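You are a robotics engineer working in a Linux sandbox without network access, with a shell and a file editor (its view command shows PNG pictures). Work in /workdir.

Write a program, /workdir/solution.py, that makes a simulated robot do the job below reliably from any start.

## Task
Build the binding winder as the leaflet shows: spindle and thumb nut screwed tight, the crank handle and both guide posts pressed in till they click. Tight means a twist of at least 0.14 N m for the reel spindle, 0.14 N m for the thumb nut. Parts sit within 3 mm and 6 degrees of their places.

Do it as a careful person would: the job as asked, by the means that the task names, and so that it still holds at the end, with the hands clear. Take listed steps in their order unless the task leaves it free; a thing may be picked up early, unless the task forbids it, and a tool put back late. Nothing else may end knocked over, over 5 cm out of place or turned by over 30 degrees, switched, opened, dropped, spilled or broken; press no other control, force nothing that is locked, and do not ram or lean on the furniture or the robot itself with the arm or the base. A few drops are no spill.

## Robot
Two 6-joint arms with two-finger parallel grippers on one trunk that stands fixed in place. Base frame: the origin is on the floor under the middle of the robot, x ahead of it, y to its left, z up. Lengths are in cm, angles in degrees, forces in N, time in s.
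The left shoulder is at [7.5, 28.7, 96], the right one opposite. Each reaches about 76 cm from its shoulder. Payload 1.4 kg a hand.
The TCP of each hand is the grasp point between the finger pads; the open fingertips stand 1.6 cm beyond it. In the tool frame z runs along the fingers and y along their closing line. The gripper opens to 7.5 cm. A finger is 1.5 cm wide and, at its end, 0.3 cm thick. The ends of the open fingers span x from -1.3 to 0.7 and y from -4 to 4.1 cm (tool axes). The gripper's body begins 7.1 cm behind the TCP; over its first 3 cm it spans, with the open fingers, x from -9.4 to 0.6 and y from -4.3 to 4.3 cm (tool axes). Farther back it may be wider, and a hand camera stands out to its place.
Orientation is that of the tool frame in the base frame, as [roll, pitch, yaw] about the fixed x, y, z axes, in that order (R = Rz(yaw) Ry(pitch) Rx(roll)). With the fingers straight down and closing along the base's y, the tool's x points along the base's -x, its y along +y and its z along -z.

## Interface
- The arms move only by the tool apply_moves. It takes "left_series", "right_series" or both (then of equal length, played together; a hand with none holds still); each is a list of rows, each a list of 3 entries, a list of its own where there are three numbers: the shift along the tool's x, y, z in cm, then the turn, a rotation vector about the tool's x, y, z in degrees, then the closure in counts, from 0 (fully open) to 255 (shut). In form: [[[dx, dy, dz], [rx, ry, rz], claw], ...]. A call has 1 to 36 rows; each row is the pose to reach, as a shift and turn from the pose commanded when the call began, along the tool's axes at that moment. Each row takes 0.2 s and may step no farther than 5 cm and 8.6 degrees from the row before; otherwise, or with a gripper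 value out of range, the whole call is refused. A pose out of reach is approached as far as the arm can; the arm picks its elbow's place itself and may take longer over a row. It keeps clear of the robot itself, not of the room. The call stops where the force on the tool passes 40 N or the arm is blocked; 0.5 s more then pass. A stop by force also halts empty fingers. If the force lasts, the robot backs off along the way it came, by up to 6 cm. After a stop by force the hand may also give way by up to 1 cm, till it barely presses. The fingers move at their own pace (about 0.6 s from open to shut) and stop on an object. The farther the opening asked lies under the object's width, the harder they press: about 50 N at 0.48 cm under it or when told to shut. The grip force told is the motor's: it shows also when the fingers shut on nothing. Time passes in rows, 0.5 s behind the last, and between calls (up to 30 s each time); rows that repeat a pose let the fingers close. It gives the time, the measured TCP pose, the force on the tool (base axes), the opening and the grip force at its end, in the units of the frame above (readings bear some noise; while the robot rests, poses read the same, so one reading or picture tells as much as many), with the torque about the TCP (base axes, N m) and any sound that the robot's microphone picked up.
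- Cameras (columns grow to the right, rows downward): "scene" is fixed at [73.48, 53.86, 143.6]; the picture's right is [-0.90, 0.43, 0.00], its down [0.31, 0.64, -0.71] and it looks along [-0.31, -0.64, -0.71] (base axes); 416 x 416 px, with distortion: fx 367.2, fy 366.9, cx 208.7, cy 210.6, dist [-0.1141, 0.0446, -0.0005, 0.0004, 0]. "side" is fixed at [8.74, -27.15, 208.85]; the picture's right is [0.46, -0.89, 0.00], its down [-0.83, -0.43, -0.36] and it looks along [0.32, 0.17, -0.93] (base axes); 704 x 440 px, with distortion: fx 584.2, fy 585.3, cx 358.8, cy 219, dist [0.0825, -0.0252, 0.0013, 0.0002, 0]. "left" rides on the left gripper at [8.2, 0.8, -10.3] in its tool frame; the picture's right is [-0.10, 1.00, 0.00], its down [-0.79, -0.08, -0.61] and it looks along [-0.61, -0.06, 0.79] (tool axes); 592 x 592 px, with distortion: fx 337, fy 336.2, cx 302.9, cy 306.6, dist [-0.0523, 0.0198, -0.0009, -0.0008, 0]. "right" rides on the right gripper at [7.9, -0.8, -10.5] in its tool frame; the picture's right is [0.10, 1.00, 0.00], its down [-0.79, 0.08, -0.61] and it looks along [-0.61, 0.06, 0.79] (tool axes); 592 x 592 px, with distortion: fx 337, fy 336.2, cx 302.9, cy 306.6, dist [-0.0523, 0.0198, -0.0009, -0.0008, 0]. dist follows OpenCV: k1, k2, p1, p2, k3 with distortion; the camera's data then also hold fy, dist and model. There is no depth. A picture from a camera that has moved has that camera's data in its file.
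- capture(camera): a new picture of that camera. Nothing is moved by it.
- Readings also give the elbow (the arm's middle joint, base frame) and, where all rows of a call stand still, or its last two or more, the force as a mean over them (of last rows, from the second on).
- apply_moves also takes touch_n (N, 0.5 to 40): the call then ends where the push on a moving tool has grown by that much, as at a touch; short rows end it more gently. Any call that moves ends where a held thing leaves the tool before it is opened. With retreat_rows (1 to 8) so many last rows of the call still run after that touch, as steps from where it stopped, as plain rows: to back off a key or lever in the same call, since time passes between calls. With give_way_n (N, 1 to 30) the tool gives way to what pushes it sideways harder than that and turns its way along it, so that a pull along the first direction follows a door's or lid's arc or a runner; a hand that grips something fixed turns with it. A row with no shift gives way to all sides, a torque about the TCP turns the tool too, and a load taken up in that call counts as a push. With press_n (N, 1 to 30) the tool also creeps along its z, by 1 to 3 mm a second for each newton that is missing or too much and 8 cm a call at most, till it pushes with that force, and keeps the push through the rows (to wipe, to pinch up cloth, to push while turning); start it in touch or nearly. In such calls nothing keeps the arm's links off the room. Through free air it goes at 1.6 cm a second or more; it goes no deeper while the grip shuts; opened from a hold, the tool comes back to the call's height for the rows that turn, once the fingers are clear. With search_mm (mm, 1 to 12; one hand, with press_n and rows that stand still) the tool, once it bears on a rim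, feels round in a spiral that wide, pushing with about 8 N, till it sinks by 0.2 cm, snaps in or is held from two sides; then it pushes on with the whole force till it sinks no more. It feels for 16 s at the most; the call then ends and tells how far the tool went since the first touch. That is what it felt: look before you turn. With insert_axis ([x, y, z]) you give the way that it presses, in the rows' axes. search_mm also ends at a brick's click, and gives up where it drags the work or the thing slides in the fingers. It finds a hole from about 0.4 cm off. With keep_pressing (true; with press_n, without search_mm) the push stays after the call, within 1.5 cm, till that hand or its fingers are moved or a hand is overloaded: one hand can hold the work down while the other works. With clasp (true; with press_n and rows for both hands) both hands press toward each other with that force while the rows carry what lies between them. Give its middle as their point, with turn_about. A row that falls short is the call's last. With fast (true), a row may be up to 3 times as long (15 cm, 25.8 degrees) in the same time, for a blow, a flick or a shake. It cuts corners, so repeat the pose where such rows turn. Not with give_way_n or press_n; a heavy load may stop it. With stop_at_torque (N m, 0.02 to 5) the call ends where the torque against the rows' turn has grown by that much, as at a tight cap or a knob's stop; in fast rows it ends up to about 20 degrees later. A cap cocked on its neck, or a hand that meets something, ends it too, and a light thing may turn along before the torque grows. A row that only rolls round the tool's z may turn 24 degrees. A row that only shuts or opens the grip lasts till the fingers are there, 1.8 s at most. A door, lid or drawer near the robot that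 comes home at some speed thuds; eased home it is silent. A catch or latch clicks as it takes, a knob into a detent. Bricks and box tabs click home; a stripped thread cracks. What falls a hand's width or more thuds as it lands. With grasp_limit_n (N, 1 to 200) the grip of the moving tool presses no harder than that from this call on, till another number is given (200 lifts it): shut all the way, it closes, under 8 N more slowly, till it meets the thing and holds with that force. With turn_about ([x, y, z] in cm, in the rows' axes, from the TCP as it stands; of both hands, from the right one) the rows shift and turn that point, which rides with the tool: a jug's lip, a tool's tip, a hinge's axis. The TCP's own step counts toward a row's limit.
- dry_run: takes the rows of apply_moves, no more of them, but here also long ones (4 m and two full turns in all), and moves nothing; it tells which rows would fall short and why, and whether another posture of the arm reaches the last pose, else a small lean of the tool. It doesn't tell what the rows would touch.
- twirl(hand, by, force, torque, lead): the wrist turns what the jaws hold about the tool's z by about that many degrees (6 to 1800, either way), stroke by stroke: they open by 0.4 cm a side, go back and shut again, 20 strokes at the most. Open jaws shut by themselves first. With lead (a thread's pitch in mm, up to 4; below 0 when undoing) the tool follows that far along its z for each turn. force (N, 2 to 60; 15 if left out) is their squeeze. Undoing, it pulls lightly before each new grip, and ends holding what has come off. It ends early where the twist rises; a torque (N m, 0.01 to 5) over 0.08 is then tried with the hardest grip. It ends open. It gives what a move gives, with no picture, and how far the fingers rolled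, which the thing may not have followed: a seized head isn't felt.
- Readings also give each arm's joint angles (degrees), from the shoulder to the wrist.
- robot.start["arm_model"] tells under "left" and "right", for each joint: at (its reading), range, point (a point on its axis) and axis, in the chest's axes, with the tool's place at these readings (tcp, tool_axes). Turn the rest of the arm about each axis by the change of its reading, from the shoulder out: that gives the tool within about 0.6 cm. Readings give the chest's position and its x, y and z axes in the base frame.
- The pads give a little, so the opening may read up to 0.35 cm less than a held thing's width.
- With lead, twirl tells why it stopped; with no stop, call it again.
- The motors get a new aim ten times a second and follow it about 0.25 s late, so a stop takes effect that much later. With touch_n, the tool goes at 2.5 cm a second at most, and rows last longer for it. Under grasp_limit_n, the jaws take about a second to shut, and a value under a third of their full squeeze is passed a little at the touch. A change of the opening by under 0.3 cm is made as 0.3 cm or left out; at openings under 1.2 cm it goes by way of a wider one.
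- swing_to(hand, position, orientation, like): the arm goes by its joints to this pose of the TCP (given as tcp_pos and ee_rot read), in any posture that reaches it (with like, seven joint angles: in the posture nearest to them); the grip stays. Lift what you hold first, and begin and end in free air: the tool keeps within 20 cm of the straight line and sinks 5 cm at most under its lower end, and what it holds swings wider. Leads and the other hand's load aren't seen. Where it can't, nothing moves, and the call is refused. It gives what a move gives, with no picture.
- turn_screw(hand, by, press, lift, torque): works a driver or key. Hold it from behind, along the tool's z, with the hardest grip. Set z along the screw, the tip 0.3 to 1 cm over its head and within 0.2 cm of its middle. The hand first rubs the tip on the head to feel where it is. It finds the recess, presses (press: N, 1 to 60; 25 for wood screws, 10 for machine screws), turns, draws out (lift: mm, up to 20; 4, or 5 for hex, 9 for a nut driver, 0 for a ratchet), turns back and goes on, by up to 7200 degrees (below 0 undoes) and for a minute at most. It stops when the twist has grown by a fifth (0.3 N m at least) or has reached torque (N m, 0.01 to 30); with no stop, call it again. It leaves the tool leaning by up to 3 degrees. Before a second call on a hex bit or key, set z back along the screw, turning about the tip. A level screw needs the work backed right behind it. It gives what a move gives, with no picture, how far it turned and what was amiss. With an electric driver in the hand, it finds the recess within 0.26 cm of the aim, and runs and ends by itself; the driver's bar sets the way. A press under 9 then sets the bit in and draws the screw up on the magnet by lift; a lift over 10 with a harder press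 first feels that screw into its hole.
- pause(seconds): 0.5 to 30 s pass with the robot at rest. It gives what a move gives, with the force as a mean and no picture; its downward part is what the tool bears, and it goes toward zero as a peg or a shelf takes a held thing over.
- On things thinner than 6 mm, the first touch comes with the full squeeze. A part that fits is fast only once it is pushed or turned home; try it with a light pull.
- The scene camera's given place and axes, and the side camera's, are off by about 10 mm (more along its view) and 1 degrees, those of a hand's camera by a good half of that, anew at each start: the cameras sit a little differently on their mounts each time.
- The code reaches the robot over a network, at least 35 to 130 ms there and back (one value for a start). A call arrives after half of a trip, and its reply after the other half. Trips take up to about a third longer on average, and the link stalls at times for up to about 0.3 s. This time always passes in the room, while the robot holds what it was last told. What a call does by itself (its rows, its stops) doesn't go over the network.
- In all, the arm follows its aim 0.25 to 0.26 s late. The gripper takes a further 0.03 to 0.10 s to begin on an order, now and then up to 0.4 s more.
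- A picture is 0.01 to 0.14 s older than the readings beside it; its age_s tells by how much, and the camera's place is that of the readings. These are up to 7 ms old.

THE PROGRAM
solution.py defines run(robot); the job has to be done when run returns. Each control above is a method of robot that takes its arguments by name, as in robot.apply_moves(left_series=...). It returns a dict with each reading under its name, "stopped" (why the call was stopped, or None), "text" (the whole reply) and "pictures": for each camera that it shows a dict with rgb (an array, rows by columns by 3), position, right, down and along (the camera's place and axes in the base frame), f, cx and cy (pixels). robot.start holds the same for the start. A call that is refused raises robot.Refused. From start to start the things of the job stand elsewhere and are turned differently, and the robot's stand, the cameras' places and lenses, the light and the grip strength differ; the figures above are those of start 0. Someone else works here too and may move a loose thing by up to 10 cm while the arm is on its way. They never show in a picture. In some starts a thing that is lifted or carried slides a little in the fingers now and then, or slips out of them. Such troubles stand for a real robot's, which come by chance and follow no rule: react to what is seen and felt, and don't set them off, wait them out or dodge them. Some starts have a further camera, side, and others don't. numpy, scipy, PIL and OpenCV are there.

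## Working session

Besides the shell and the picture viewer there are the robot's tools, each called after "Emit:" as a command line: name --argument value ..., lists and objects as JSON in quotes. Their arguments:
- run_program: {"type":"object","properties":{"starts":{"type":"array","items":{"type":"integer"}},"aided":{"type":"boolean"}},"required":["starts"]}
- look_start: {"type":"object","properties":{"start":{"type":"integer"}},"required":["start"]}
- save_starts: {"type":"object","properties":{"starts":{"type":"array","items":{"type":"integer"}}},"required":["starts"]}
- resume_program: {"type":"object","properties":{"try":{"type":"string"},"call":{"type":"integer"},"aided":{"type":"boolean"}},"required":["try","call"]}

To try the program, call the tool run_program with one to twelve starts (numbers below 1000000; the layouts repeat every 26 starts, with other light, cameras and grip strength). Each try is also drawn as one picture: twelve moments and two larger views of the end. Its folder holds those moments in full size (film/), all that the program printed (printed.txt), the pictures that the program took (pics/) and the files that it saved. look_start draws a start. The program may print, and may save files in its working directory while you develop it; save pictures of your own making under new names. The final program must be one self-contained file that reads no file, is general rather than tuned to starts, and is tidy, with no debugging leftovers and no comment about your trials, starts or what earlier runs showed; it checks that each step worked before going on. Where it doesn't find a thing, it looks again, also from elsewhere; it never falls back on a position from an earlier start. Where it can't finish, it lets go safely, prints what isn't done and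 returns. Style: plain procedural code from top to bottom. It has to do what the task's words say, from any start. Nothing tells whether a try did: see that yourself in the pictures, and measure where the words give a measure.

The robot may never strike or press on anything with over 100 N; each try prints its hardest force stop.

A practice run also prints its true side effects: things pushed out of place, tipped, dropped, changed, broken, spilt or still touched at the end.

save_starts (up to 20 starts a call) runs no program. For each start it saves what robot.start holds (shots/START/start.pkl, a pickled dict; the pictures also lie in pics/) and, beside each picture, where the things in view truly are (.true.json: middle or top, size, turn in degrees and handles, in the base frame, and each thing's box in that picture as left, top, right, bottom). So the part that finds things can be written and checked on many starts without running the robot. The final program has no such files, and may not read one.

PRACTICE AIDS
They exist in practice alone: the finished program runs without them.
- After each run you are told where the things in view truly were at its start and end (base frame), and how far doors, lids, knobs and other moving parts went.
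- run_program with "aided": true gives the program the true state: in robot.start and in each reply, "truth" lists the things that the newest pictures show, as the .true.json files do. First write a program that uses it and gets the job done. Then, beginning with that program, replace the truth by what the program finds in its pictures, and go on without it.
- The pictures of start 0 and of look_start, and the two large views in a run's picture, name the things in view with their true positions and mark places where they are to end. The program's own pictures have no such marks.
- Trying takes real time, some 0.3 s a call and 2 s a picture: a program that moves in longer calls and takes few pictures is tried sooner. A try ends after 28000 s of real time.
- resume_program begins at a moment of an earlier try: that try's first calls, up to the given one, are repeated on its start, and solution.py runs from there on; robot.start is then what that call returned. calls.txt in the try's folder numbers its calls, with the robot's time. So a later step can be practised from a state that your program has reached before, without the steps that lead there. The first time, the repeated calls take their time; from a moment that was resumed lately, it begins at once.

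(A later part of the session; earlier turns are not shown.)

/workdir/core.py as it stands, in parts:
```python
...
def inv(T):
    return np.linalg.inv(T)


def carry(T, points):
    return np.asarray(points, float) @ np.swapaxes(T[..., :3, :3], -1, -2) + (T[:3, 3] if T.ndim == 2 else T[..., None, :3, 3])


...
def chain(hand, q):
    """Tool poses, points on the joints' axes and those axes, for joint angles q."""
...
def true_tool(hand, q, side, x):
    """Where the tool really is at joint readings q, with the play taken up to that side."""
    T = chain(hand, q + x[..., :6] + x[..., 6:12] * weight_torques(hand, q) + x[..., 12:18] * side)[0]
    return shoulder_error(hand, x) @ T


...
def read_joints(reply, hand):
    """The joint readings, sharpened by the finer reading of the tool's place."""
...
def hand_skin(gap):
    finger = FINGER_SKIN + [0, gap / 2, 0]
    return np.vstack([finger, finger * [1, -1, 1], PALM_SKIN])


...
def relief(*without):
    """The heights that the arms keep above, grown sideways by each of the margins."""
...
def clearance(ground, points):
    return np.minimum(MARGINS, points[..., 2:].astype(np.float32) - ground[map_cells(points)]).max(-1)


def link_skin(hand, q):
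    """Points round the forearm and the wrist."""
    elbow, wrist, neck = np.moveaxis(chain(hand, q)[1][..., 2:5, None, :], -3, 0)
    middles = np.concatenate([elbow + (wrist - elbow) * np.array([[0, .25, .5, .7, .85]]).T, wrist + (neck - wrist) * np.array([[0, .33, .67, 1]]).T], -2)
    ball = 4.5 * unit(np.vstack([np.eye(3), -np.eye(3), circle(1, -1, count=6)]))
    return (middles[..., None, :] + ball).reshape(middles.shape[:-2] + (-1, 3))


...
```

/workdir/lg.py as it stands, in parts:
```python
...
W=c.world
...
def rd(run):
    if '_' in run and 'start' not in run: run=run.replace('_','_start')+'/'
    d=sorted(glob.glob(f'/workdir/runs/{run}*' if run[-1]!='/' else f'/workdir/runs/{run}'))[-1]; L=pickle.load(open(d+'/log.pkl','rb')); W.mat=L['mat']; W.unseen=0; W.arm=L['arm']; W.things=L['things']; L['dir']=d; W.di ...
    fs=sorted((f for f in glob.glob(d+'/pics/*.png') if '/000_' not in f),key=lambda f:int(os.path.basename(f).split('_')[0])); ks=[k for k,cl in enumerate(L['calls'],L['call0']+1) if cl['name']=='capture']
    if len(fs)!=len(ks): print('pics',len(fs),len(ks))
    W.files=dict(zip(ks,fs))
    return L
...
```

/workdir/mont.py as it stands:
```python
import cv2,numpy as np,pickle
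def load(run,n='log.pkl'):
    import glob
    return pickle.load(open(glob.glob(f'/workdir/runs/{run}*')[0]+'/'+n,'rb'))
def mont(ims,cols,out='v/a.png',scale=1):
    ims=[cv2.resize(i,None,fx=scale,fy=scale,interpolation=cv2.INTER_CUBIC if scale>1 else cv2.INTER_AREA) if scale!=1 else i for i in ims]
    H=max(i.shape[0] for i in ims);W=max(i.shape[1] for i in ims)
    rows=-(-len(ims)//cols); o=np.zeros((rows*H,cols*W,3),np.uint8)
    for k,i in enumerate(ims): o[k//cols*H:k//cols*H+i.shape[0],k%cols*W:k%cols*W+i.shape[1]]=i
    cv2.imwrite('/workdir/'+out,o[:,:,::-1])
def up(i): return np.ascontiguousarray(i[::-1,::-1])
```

View /workdir/v/a.png

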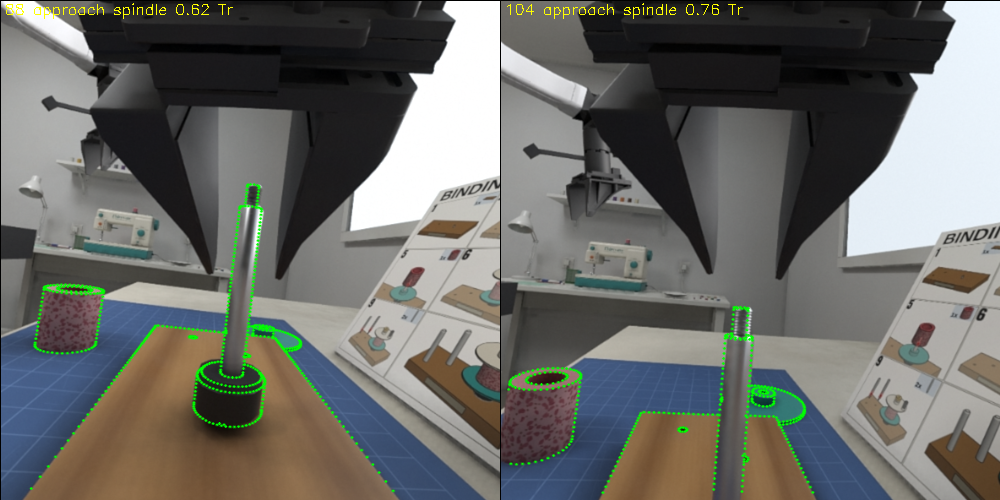

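```bash
cd /workdir && cat > t32.py <<'E'
from lg import *
L=rd(sys.argv[1]); h=sys.argv[2]
for k in map(int,sys.argv[3].split(',')):
    e=[e for e in L['log'] if e['call']<=k+1][-1]; W.arm=e['arm']; W.things=e['things']
    q=c.read_joints(L['calls'][k-1]['reply'],h); T,P,A=c.chain(h,q); TT=c.true_tool(h,q,0,W.arm[h].error)
    print(k,'elbow',P[2],'wrist',P[3],'neck',P[4],'tool',T[:3,3],TT[:3,3])
    for n in ('post1','post2'):
        top=c.carry(W.things[n],[0,0,10.9]); print(' ',n,top,'in tool',c.carry(c.inv(TT),top),'to wrist',top-P[3],'to neck',top-P[4])
    g=c.relief(); print('  clear link',c.clearance(g,c.link_skin(h,q)).min(),'hand',c.clearance(g,c.carry(TT,c.hand_skin(2.8))).min())
E
python3 t32.py 029_22 right 87,89,105; ls runs/029_start22/film; grep -n "" runs/029_start22/calls.txt | sed -n 87,90p | cut -c1-200
```

```text
87 elbow [ 28.31 -26.39 112.51] wrist [ 52.21 -22.53 105.43] neck [ 55.16 -22.05  98.66] tool [ 56.6  -11.02  85.54] [ 56.1  -10.35  86.28]
  post1 [ 43.05 -21.78  85.77] in tool [  7.46  10.81 -11.34] to wrist [ -9.16   0.75 -19.66] to neck [-12.11   0.28 -12.89]
  post2 [ 43.04 -25.98  85.77] in tool [  9.8   10.07 -14.76] to wrist [ -9.17  -3.45 -19.66] to neck [-12.12  -3.93 -12.89]
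  clear link 2.25 hand 1.0
89 elbow [ 29.15 -24.9  111.02] wrist [ 52.55 -19.75 103.12] neck [ 55.8  -19.03  96.51] tool [57.14 -8.09 83.3 ] [56.63 -7.35 84.09]
  post1 [ 43.05 -21.78  85.77] in tool [  7.5   10.65 -15.03] to wrist [ -9.49  -2.03 -17.34] to neck [-12.75  -2.74 -10.74]
  post2 [ 43.04 -25.98  85.77] in tool [  9.84   9.9  -18.44] to wrist [ -9.51  -6.23 -17.35] to neck [-12.76  -6.95 -10.74]
  clear link 2.25 hand 0.5
105 elbow [ 28.61 -25.73 111.98] wrist [ 52.56 -21.22 105.46] neck [ 55.87 -20.59  98.87] tool [56.85 -8.59 86.58] [56.28 -7.9  87.3 ]
  post1 [ 43.07 -21.78  85.77] in tool [  9.22  10.56 -13.16] to wrist [ -9.49  -0.56 -19.7 ] to neck [-12.8   -1.19 -13.11]
  post2 [ 43.06 -25.99  85.76] in tool [ 11.28   9.82 -16.76] to wrist [ -9.5   -4.77 -19.7 ] to neck [-12.81  -5.39 -13.11]
  clear link 2.25 hand 0.25
00_0s.png
01_44s.png
02_99s.png
03_176s.png
04_281s.png
05_392s.png
06_627s.png
07_867s.png
08_1070s.png
09_1262s.png
10_1568s.png
11_1801s.png
87:87 260.5 s apply_moves
88:88 260.6 s capture
89:89 263.4 s apply_moves
90:90 264.2 s swing_to
```

```bash
cd /workdir && ls && wc -l src/* x_dbg.py && cat mk.sh && cat x_dbg.py
```

```text
body.py
cal1.pkl
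cal1.py
cal2.py
cal3.pkl
cal3.py
core.py
dbg.py
dims.py
ed.py
ev.py
jq.py
kin.py
lg.py
lib0.py
mk.sh
mont.py
o1.txt
o2.txt
o_028_3.pkl
o_029_14.pkl
old
p1.py
p2.py
p3.py
pics
plot.py
r29.sh
replay.py
rt.py
runs
sh.py
shots
solution.py
src
st.py
start0
sv.py
t1.py
t10.py
t11.py
t12.py
t13.py
t14.py
t15.py
t16.py
t17.py
t18.py
t19.py
t2.py
t20.py
t21.py
t22.py
t23.py
t24.py
t25.py
t26.py
t27.py
t28.py
t29.py
t29b.py
t3.py
t30.py
t31.py
t32.py
t4.py
t5.py
t6.py
t7.py
t8.py
t9.py
tr.py
v
vis.py
x_dbg.py
x_e.py
x_survey.py
   108 src/a_head.py
   317 src/b_arm.py
   135 src/c_shapes.py
   216 src/d_grid.py
   132 src/e_fit.py
   186 src/f_space.py
   360 src/g_survey.py
   194 src/h_plan.py
   162 src/i_act.py
   147 src/j_fit_on.py
   106 src/k_screw.py
   137 src/l_main.py
    95 x_dbg.py
  2295 total
#!/bin/bash
# usage: mk.sh [extra files]  -> solution.py ; core.py is the same without extras
cd /workdir; cat src/*.py > core.py; cat src/*.py "$@" > solution.py; python3 -c "import ast;ast.parse(open('solution.py').read())"


import pickle, time, copy, traceback
np.set_printoptions(precision=2, suppress=True, linewidth=170)
LOG, CALLS = [], []
RESUME = None


def strip(v):
    v = copy.copy(v)
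    v.smooth = v.rgb = None
    return v


def note(*a, view=None, tag=None):
    if tag is not None:
        tag.call = len(CALLS) + world.call0
        return
    text = ' '.join(('%.2f' % x if isinstance(x, float) else str(x)) for x in a)
    if a[0] in ('TROUBLE',):
        world.troubles = getattr(world, 'troubles', 0) + 1
        if world.troubles < 7:
            print(len(CALLS) + world.call0, text[8:70])
    views = [] if view is None else view if isinstance(view, list) else [view]
    LOG.append(dict(text=text, call=len(CALLS) + world.call0, clock=world.reply.get('clock'), views=[strip(v) for v in views], things={n: place_of(n) for n in world.things},
                    arm={h: lean_copy(a) for h, a in world.arm.items()}, truth=getattr(world, 'truth', None)))


def lean_copy(a):
    a = copy.copy(a)
    a.sights = []
    return a


class Logged:
    def __init__(s, robot):
        s.robot, s.start, s.Refused = robot, robot.start, robot.Refused

    def __getattr__(s, name):
        def call(**kw):
            r = getattr(s.robot, name)(**kw)
            if 'truth' in r:
                world.truth = r['truth']
            CALLS.append(dict(name=name, kw={k: v for k, v in kw.items() if 'series' not in k}, hand=[h for h in HANDS if h + '_series' in kw],
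                              reply={k: v for k, v in r.items() if k not in ('pictures', 'text')}, aim={h: a.aim for h, a in world.arm.items()},
                              held={h: a.held for h, a in world.arm.items()}))
            return r
        return call


def checkpoint(name):
    d = {k: v for k, v in vars(world).items() if k not in ('robot',)}
    d['call0'] = len(CALLS) + world.call0
    pickle.dump(d, open('cp_%s_%d.pkl' % (name, d['call0']), 'wb'))
    finish()


def finish():
    pickle.dump(dict(log=LOG, calls=CALLS, call0=world.call0, arm=world.arm, mat=world.mat, things=world.things), open('log.pkl', 'wb'))


real_run = run


def run(robot):
    world.call0 = 0
    try:
        if RESUME:
            vars(world).update(pickle.load(open('/workdir/runs/' + RESUME + '.pkl', 'rb')))
            world.robot = Logged(robot)
            resumed()
        else:
            real_run(Logged(robot))
    except Exception:
        print(traceback.format_exc()[-600:])
    finally:
        finish()


real_build = build


def build():
    while world.to_do:
        real_build()
        if world.to_do and world.to_do[0] in PRESSED:
            print('SKIP', world.to_do.pop(0))
        else:
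            return


def resumed():
    build()
    print(world.to_do, world.upset)
    persist(clear_hands, None, 3)
```

```bash
cd /workdir && cat src/a_head* src/b_arm*
```

```text
"""Builds the binding winder: spindle, spacer, flanges, roll, nut, crank handle and guide posts.

Lengths are in cm, angles in degrees. The grid of the cutting mat is the reference for everything:
each hand picture is located on it, which also calibrates the arm that carries the camera.
"""
from types import SimpleNamespace

import cv2
import numpy as np
from scipy.ndimage import binary_fill_holes, gaussian_filter
from scipy.optimize import least_squares
from scipy.spatial import ConvexHull, cKDTree
from scipy.spatial.transform import Rotation

HANDS = ("left", "right")
OTHER = {"left": "right", "right": "left"}
SIDE = {"left": 1, "right": -1}
UP = np.array([0.0, 0.0, 1.0])
MAT_Z = 74.3
MAT_HALF = np.array([18.5, 38.0])
CELL = 2.54

world = SimpleNamespace()


class Trouble(Exception):
    """A step did not work."""


# ---------------------------------------------------------------- poses

def spin(axis, angle):
    """Rotation matrices about the x, y or z axis."""
    a = np.radians(np.asarray(angle, float))
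    R = np.zeros(a.shape + (3, 3))
    i, j = (axis + 1) % 3, (axis + 2) % 3
    R[..., axis, axis] = 1
    R[..., i, i] = R[..., j, j] = np.cos(a)
    R[..., j, i] = np.sin(a)
    R[..., i, j] = -np.sin(a)
    return R


def rot(vector):
    return Rotation.from_rotvec(np.asarray(vector, float), degrees=True).as_matrix()


def rotvec(R):
    return Rotation.from_matrix(R).as_rotvec(degrees=True)


def pose(p=(0, 0, 0), R=np.eye(3)):
    p, R = np.asarray(p, float), np.asarray(R, float)
    T = np.zeros(np.broadcast_shapes(p.shape[:-1], R.shape[:-2]) + (4, 4))
    T[..., :3, :3], T[..., :3, 3], T[..., 3, 3] = R, p, 1
    return T


def inv(T):
    return np.linalg.inv(T)


def carry(T, points):
    return np.asarray(points, float) @ np.swapaxes(T[..., :3, :3], -1, -2) + (T[:3, 3] if T.ndim == 2 else T[..., None, :3, 3])


def shifted(T, by):
    return pose(by) @ T


def nudged(T, d):
    """T turned about its own origin by d[:3] and shifted by d[3:], both in world axes."""
    return pose(T[..., :3, 3] + d[..., 3:], rot(d[..., :3]) @ T[..., :3, :3])


def gap_between(A, B):
    """The nudge that takes B to A."""
    turn = A[..., :3, :3] @ np.swapaxes(B[..., :3, :3], -1, -2)
    return np.concatenate([rotvec(turn.reshape(-1, 3, 3)).reshape(turn.shape[:-1]), A[..., :3, 3] - B[..., :3, 3]], -1)


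def turned(T, point, vector):
    return pose(point, rot(vector)) @ pose(-np.asarray(point, float)) @ T


def norm(v):
    return np.linalg.norm(v, axis=-1)


def unit(v):
    return v / np.maximum(norm(v), 1e-9)[..., None]


def wrap(angle):
    return (angle + 180) % 360 - 180


def heading(v):
    return np.degrees(np.arctan2(v[..., 1], v[..., 0]))


def tilt(T):
    return np.degrees(np.arccos(np.clip(T[2, 2], -1, 1)))


def tool_axes(azimuth, pitch):
    """Fingers leaning by pitch from straight down toward azimuth, closing along a level line."""
    return spin(2, azimuth) @ spin(1, 180 - np.asarray(pitch, float))


# ---------------------------------------------------------------- the arms

# The error model of an arm: joint offsets, sag per N m, play, shoulder mount, camera mount.
ERROR_MEAN = np.array([0, 0, 0, 0, 0, 0, 0, .05, .05, .5, .55, .03, -.16, -.06, -.03, -.04, -.1, -.1,
                       0, -.8, 0, 0, 0, -.3, 0, 0, 0, 0, 0, 0])
ERROR_SPREAD = np.array([.01, .6, 1, 2.5, 1.2, 2.5, .001, .02, .06, .12, .15, .03, .03, .02, .02, .02, .03, .03,
                         .5, .6, 1.2, 2, 2, .5, .7, .7, .7, .6, .6, .6])
JOINT_NOISE = np.array([.07, .04, .04, .06, .07, .07])
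LAG_MEAN = np.array([1, 1, 1, 1, 1, 1, 0, 0, -.15, 0, 0, 0, 0, -.01, 0, -.4, -.85, 0, .4])
LAG_SPREAD = np.array([.2, .1, .15, .15, .15, .2, .05, .15, .15, .15, .1, .1, 0, .02, .02, .3, .3, 0, .4])
RIPPLE = np.array([.12, .16, .26, .22, .14, .17])
STIFFNESS = np.radians([80, 80, 80, 10, 10, 10])


def shoulder(hand):
    return np.array([6.0, 30.0 * SIDE[hand], 96.0])


def chain(hand, q):
    """Tool poses, points on the joints' axes and those axes, for joint angles q."""
    q = np.asarray(q, float)
    A = spin(2, q[..., 0])
    B = A @ spin(1, q[..., 1])
    C = B @ spin(1, q[..., 2] - 90)
    D = C @ spin(1, q[..., 3])
    E = D @ spin(2, q[..., 4])
    R = E @ spin(0, q[..., 5]) @ spin(1, 90)
    top = shoulder(hand) + 2 * A[..., 0]
    elbow = top + 26.4 * B[..., 2]
    wrist = elbow + C @ [24.5, 0, 6]
    neck = wrist + 7.4 * D[..., 0]
    points = np.stack([top - 2 * A[..., 0], top, elbow, wrist, neck, neck], -2)
    axes = np.stack([A[..., 2], A[..., 1], A[..., 1], A[..., 1], D[..., 2], E[..., 0]], -2)
    return pose(neck + R @ [4.4, 0, 16.635], R), points, axes


def solve(hand, T):
    """Joint angles for tool poses, and how many degrees are left to the nearest limit."""
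    R = T[..., :3, :3]
    w = T[..., :3, 3] - R @ [4.4, 0, 16.635] - shoulder(hand)
    q1 = heading(w)
    M = spin(2, -q1) @ R
    z, x = M[..., 2], M[..., 0]
    dip = np.arctan2(-z[..., 2], z[..., 0])
    dip = np.where(dip < -np.pi / 2, dip + 2 * np.pi, dip)
    out, high = norm(w[..., :2]) - 2 - 7.4 * np.cos(dip), w[..., 2] + 7.4 * np.sin(dip)
    span = np.hypot(out, high)
    bend = np.arccos(np.clip((span ** 2 - 26.4 ** 2 - 25.224 ** 2) / (2 * 26.4 * 25.224), -1, 1))
    q2 = np.degrees(np.arctan2(out, high) - np.arctan2(25.224 * np.sin(bend), 26.4 + 25.224 * np.cos(bend)))
    q3 = np.degrees(bend) + 13.76
    x0 = np.stack([-np.sin(dip), 0 * dip, -np.cos(dip)], -1)
    roll = np.arctan2((x * np.cross(z, x0)).sum(-1), (x * x0).sum(-1))
    q = np.stack([q1, q2, q3, np.degrees(dip) + 90 - q2 - q3, np.degrees(np.arcsin(np.clip(z[..., 1], -1, 1))), np.degrees(roll)], -1)
    room = np.min([(51.5 - span) * 5, 165 - q3, 88 - abs(q[..., 3]), 75 - abs(q[..., 4]), 118 - abs(q[..., 5]), 100 - abs(q1), q2 + 45], axis=0)
    return q, room


def jacobian(hand, q, point=None):
    """Turn (degrees) and shift (cm) of a point on the tool per degree of each joint."""
    T, points, axes = chain(hand, q)
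    point = T[:3, 3] if point is None else point
    return np.vstack([axes.T, np.radians(np.cross(axes, point - points)).T])


def weight_torques(hand, q):
    """Roughly what gravity asks of each joint, in N m."""
    T, points, axes = chain(hand, q)
    hand_mass = T[..., :3, 3] - T[..., :3, :3] @ [2.4, 0, 7.6]
    places = np.stack([points[..., 2, :], points[..., 3, :], hand_mass], -2)
    beyond = np.array([[0, 0, 0], [1.2, 1.1, 1], [0, 1.1, 1], [0, 0, 1], [0, 0, 1], [0, 0, 1]])
    levers = beyond @ places - beyond.sum(1)[:, None] * points
    return -0.098 * (np.cross(levers, UP) * axes).sum(-1)


def true_tool(hand, q, side, x):
    """Where the tool really is at joint readings q, with the play taken up to that side."""
    T = chain(hand, q + x[..., :6] + x[..., 6:12] * weight_torques(hand, q) + x[..., 12:18] * side)[0]
    return shoulder_error(hand, x) @ T


def shoulder_error(hand, x):
    return pose(shoulder(hand) + x[..., 21:24], rot(x[..., 18:21])) @ pose(-shoulder(hand))


def camera_mount(hand, x):
    return nudged(world.arm[hand].mount, x[..., 24:30])


def joints_for(hand, T):
    """The joint readings at which the tool really is at T, and the room left to the limits."""
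    x = world.arm[hand].error
    q, room = solve(hand, inv(shoulder_error(hand, x)) @ T)
    q = q - x[:6] - x[6:12] * weight_torques(hand, q)
    return q, np.minimum(room, np.minimum(118 - abs(q[..., 5]), 88 - abs(q[..., 3])))


def tool(hand):
    arm = world.arm[hand]
    return true_tool(hand, arm.q + arm.slack, arm.side, arm.error)


def read_pose(reply, hand):
    return pose(reply[hand + "_tcp_pos"], Rotation.from_euler("xyz", reply[hand + "_ee_rot"], degrees=True).as_matrix())


def read_joints(reply, hand):
    """The joint readings, sharpened by the finer reading of the tool's place."""
    q = (np.array(reply[hand + "_joint angles"])[[0, 1, 3, 4, 5, 6]] - [0, 0, 0, 0, 90, 0])
    q = q * [-SIDE[hand], 1, 1, 1, SIDE[hand], -SIDE[hand]]
    weight = 1 / np.array([.035] * 3 + [.006] * 3)
    A = np.vstack([jacobian(hand, q) * weight[:, None], np.eye(6) / .03])
    b = np.r_[gap_between(read_pose(reply, hand), chain(hand, q)[0]) * weight, np.zeros(6)]
    return q + np.linalg.lstsq(A, b, rcond=None)[0]


def take_readings(reply):
    for hand, arm in world.arm.items():
        if hand + "_tcp_pos" in reply:
            q = read_joints(reply, hand)
            arm.side = np.clip(arm.side + (q - arm.q) / .17, -1, 1)
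            arm.slack = arm.slack * np.exp(-np.abs(q - arm.q) / [1, 6, 6, 6, 1, 1])
            arm.q, arm.gap = q, reply[hand + "_finger_gap"]
            arm.force = np.array(reply[hand + "_force"])
    world.reply = reply


def wake(robot):
    world.robot, world.arm, world.arms_apart = robot, {}, 5.8
    for hand in HANDS:
        T, q = read_pose(robot.start, hand), read_joints(robot.start, hand)
        world.arm[hand] = SimpleNamespace(
            q=q, aim=q.copy(), side=np.zeros(6), slack=np.zeros(6), lead=np.zeros(6),
            lag=LAG_MEAN.copy(), lag_spread=np.diag(LAG_SPREAD ** 2), opening=7.5, held=None, hold=None, grip=None,
            error=ERROR_MEAN.copy(), spread=np.diag(ERROR_SPREAD ** 2), sights=[], shunned=[],
            mount=inv(T) @ make_view(robot.start["pictures"][hand]).T)
    take_readings(robot.start)


def push_terms(hand, q, point=None):
    """By how much each joint's aim must lie ahead per N of push at a point of the tool."""
    return np.degrees(jacobian(hand, q, point)[3:].T) / 100 / STIFFNESS[:, None]


def lag_terms(hand, q, lead):
    """What makes the joints trail their aims: friction, bias, the arm's weight and that of the held part."""
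    load = weight_torques(hand, q)
    friction = np.array([.31, .5, 1, .72, .63, .7]) + np.array([0, .085, 0, .15, .4, 0]) * np.abs(load)
    return np.column_stack([np.diag(lead * friction), np.eye(6), np.diag(load), push_terms(hand, q)[:, 2] * (world.arm[hand].held is not None)])


def learn_lag(hand, sliding):
    arm = world.arm[hand]
    H = lag_terms(hand, arm.q, arm.lead)[sliding]
    arm.lag_spread = arm.lag_spread + np.diag((LAG_SPREAD / 12) ** 2)
    gain = arm.lag_spread @ H.T @ np.linalg.inv(H @ arm.lag_spread @ H.T + np.diag(RIPPLE[sliding] ** 2))
    arm.lag = arm.lag + gain @ np.clip((arm.aim - arm.q)[sliding] - H @ arm.lag, -1, 1)
    arm.lag_spread = arm.lag_spread - gain @ H @ arm.lag_spread


def rest(hand):
    """Sets the arm's aim to where it is, which leaves no doubt about the aim."""
    arm = world.arm[hand]
    arm.aim, arm.lead, T = arm.q, np.zeros(6), chain(hand, arm.q)[0]
    try:
        take_readings(world.robot.swing_to(hand=hand, position=T[:3, 3].tolist(), like=world.reply[hand + "_joint angles"],
                                           orientation=Rotation.from_matrix(T[:3, :3]).as_euler("xyz", degrees=True).tolist()))
    except world.robot.Refused:
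        note("REFUSED")
        pass


def check_grips():
    """Notices when the fingers have shut where a part should be. It is then expected on the mat below."""
    for hand, arm in world.arm.items():
        if arm.held and arm.gap < .45 * min(arm.hold.width, 1.4):
            name, T = arm.held, place_of(arm.held)
            world.things[name], arm.held = shifted(T, (MAT_Z - T[2, 3]) * UP), None
            raise Trouble("the " + name + " slipped out of the fingers")


def send(hand, aims, openings, **options):
    """Plays joint aims, one per row."""
    arm = world.arm[hand]
    path, gaps = [arm.aim], [arm.opening]
    for aim, opening in zip(aims, np.broadcast_to(openings, len(aims))):
        step = gap_between(chain(hand, aim)[0], chain(hand, path[-1])[0])
        count = int(max(norm(step[:3]) / 7.5, norm(step[3:]) / 4.3)) + 1
        path += list(np.linspace(path[-1], aim, count + 1)[1:])
        gaps += [opening] * count
    for first in range(1, len(path), 36):
        T = inv(chain(hand, arm.aim)[0]) @ chain(hand, path[first:first + 36])[0]
        rows = [[t[:3, 3].tolist(), rotvec(t[:3, :3]).tolist(), int(round(255 - 34 * np.clip(gap, 0, 7.5)))]
                for t, gap in zip(T, gaps[first:])]
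        reply = world.robot.apply_moves(**{hand + "_series": rows}, **options)
        arm.aim, arm.opening = path[first + len(rows) - 1], gaps[first + len(rows) - 1]
        take_readings(reply)
        if "snap" in str(reply.get("heard")) and arm.held:
            world.clicked.add(arm.held)
        short = "out of reach" in reply["text"]
        world.arms_apart += 1.5 * ("meet the other arm" in reply["text"] and world.arms_apart < 7)
        world.halted = reply["stopped"]
        if reply["stopped"]:
            world.arm[OTHER[hand]].aim = world.arm[OTHER[hand]].q
        if reply["stopped"] or short:
            note("STOP", hand, reply["stopped"] or [v for k, v in reply.items() if "out of reach" in k], arm.gap)
            rest(hand)
        check_grips()
        if reply["stopped"] or short:
            return False
    return True


def aims_for(hand, path, push=None):
    """Aims for a path of joint readings: ahead by the lag, and by what a push (N) needs."""
    arm, aims = world.arm[hand], []
    before = arm.q
    for q, force in zip(path, np.broadcast_to(0.0 if push is None else push, (len(path), 3))):
        arm.lead = np.clip(arm.lead * np.where(np.abs(q - before) > 1e-4, 1, .5) + (q - before) / .05, -1, 1)
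        aims.append(q + lag_terms(hand, q, arm.lead) @ arm.lag + push_terms(hand, q) @ force)
        before = q
    return np.array(aims)


def drive(hand, path, opening=None, push=None):
    """Follows joint readings, one per row."""
    arm = world.arm[hand]
    start, side = arm.q, arm.side
    for step in np.diff(np.vstack([start, path]), axis=0):
        side = np.clip(side + step / .17, -1, 1)
    done = send(hand, aims_for(hand, path, push), arm.opening if opening is None else opening)
    arm.side = np.where(np.abs(path - start).max(0) > 1, side, arm.side)
    if done and push is None:
        learn_lag(hand, (np.abs(arm.lead) == 1) & (((arm.q - start) * arm.lead > .15) | ((path[-1] - arm.q) * arm.lead > 0)))
    return done


def paced(hand, path, speed, ease=True):
    """The joint path in rows of at most speed cm, slowing down toward its end."""
    path = np.asarray(path)
    T = chain(hand, path)[0]
    steps = gap_between(T[1:], T[:-1])
    length = np.r_[0, np.cumsum(np.max([norm(steps[:, 3:]), norm(steps[:, :3]) / 2, np.abs(np.diff(path, axis=0)).max(1) / 2.5], axis=0) + 1e-9)]
    marks, step = [length[-1]], min(speed, .12) if ease else speed
    while marks[-1] - step > .3 * step:
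        marks.append(marks[-1] - step)
        step = min(speed, step * 1.5, max(.6, .6 * marks[-1]))
    return np.column_stack([np.interp(marks[::-1], length, column) for column in path.T])


def line(A, B):
    """Poses along the straight way from A to B."""
    d = gap_between(B, A)
    count = int(max(norm(d[3:]), norm(d[:3]) / 3)) + 2
    return nudged(A, np.linspace(0, 1, count + 1)[:, None] * d)


def joint_path(hand, poses):
    """Joint readings along tool poses, starting from the present ones and allowing for the play."""
    arm = world.arm[hand]
    path, room = joints_for(hand, np.asarray(poses))
    if room[1:].min() < min(0, room[0]) - .2:
        raise Trouble("out of reach")
    side = arm.side
    for i in range(1, len(path)):
        side = np.clip(side + (path[i] - path[i - 1] + (arm.error[12:18] * side + arm.slack) * -(i > 1)) / .17, -1, 1)
        path[i] -= arm.error[12:18] * side + arm.slack
    path[0] = arm.q
    return path


def glide(hand, goal, speed):
    """Takes the tool straight to a pose."""
    drive(hand, paced(hand, joint_path(hand, line(tool(hand), goal)), speed))
    if world.halted or norm(tool(hand)[:3, 3] - goal[:3, 3]) > 1.5:
        raise Trouble("the " + hand + " hand is held back")


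def set_fingers(hand, opening, force=None, rows=2):
    options = {} if force is None else {"grasp_limit_n": force}
    return send(hand, [world.arm[hand].aim] * rows, opening, **options)


def sinking(hand, point):
    """The way a point on the tool goes per cm that the shoulder alone lowers it, and the degrees that takes."""
    way = jacobian(hand, world.arm[hand].q, point)[3:, 1]
    return way / -way[2], -1 / way[2]


def home_in(hand, goal, point, tolerance=.05, high=0.0, height_tolerance=.2):
    """Brings the tool near a pose by small moves of few joints; what counts most is where the given point of it is sideways.

    With high, it stops that far above, such that the shoulder alone will lower it onto the pose."""
    arm, local = world.arm[hand], carry(inv(goal), point)
    for attempt in range(12):
        here = carry(tool(hand), local)
        down = sinking(hand, here)[0]
        W = np.diag(1 / np.array([1.0, 1.0, 2.5, tolerance, tolerance, height_tolerance]))
        W[3:5, 5] = down[:2] / tolerance * (high > 0)
        miss = W @ np.r_[gap_between(goal, tool(hand))[:3], point - high * down - here]
        if max(norm(miss[:2]), abs(miss[2]), norm(miss[3:5]), abs(miss[5])) < 1 + attempt / 12:
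            return attempt
        J, best = W @ jacobian(hand, arm.q, here), (np.inf, None)
        for choice in range(1, 64):
            moving = (choice >> np.arange(6)) & 1
            A = J * moving
            step = np.linalg.solve(A.T @ A + np.eye(6) * .3, A.T @ miss)
            best = min(best, (((miss - A @ step) ** 2).sum() + .3 * (step ** 2).sum() + ((.6 * A * RIPPLE) ** 2).sum(), step), key=lambda b: b[0])
        step = best[1]
        step = step - arm.error[12:18] * (np.sign(step) - arm.side) * (step != 0)
        drive(hand, arm.q + np.outer([.5, .85, 1], step))
        if world.halted:
            break
    if world.halted or norm(miss[3:5]) * tolerance > .4:
        raise Trouble("the " + hand + " hand does not get to its place")
    return -1
```

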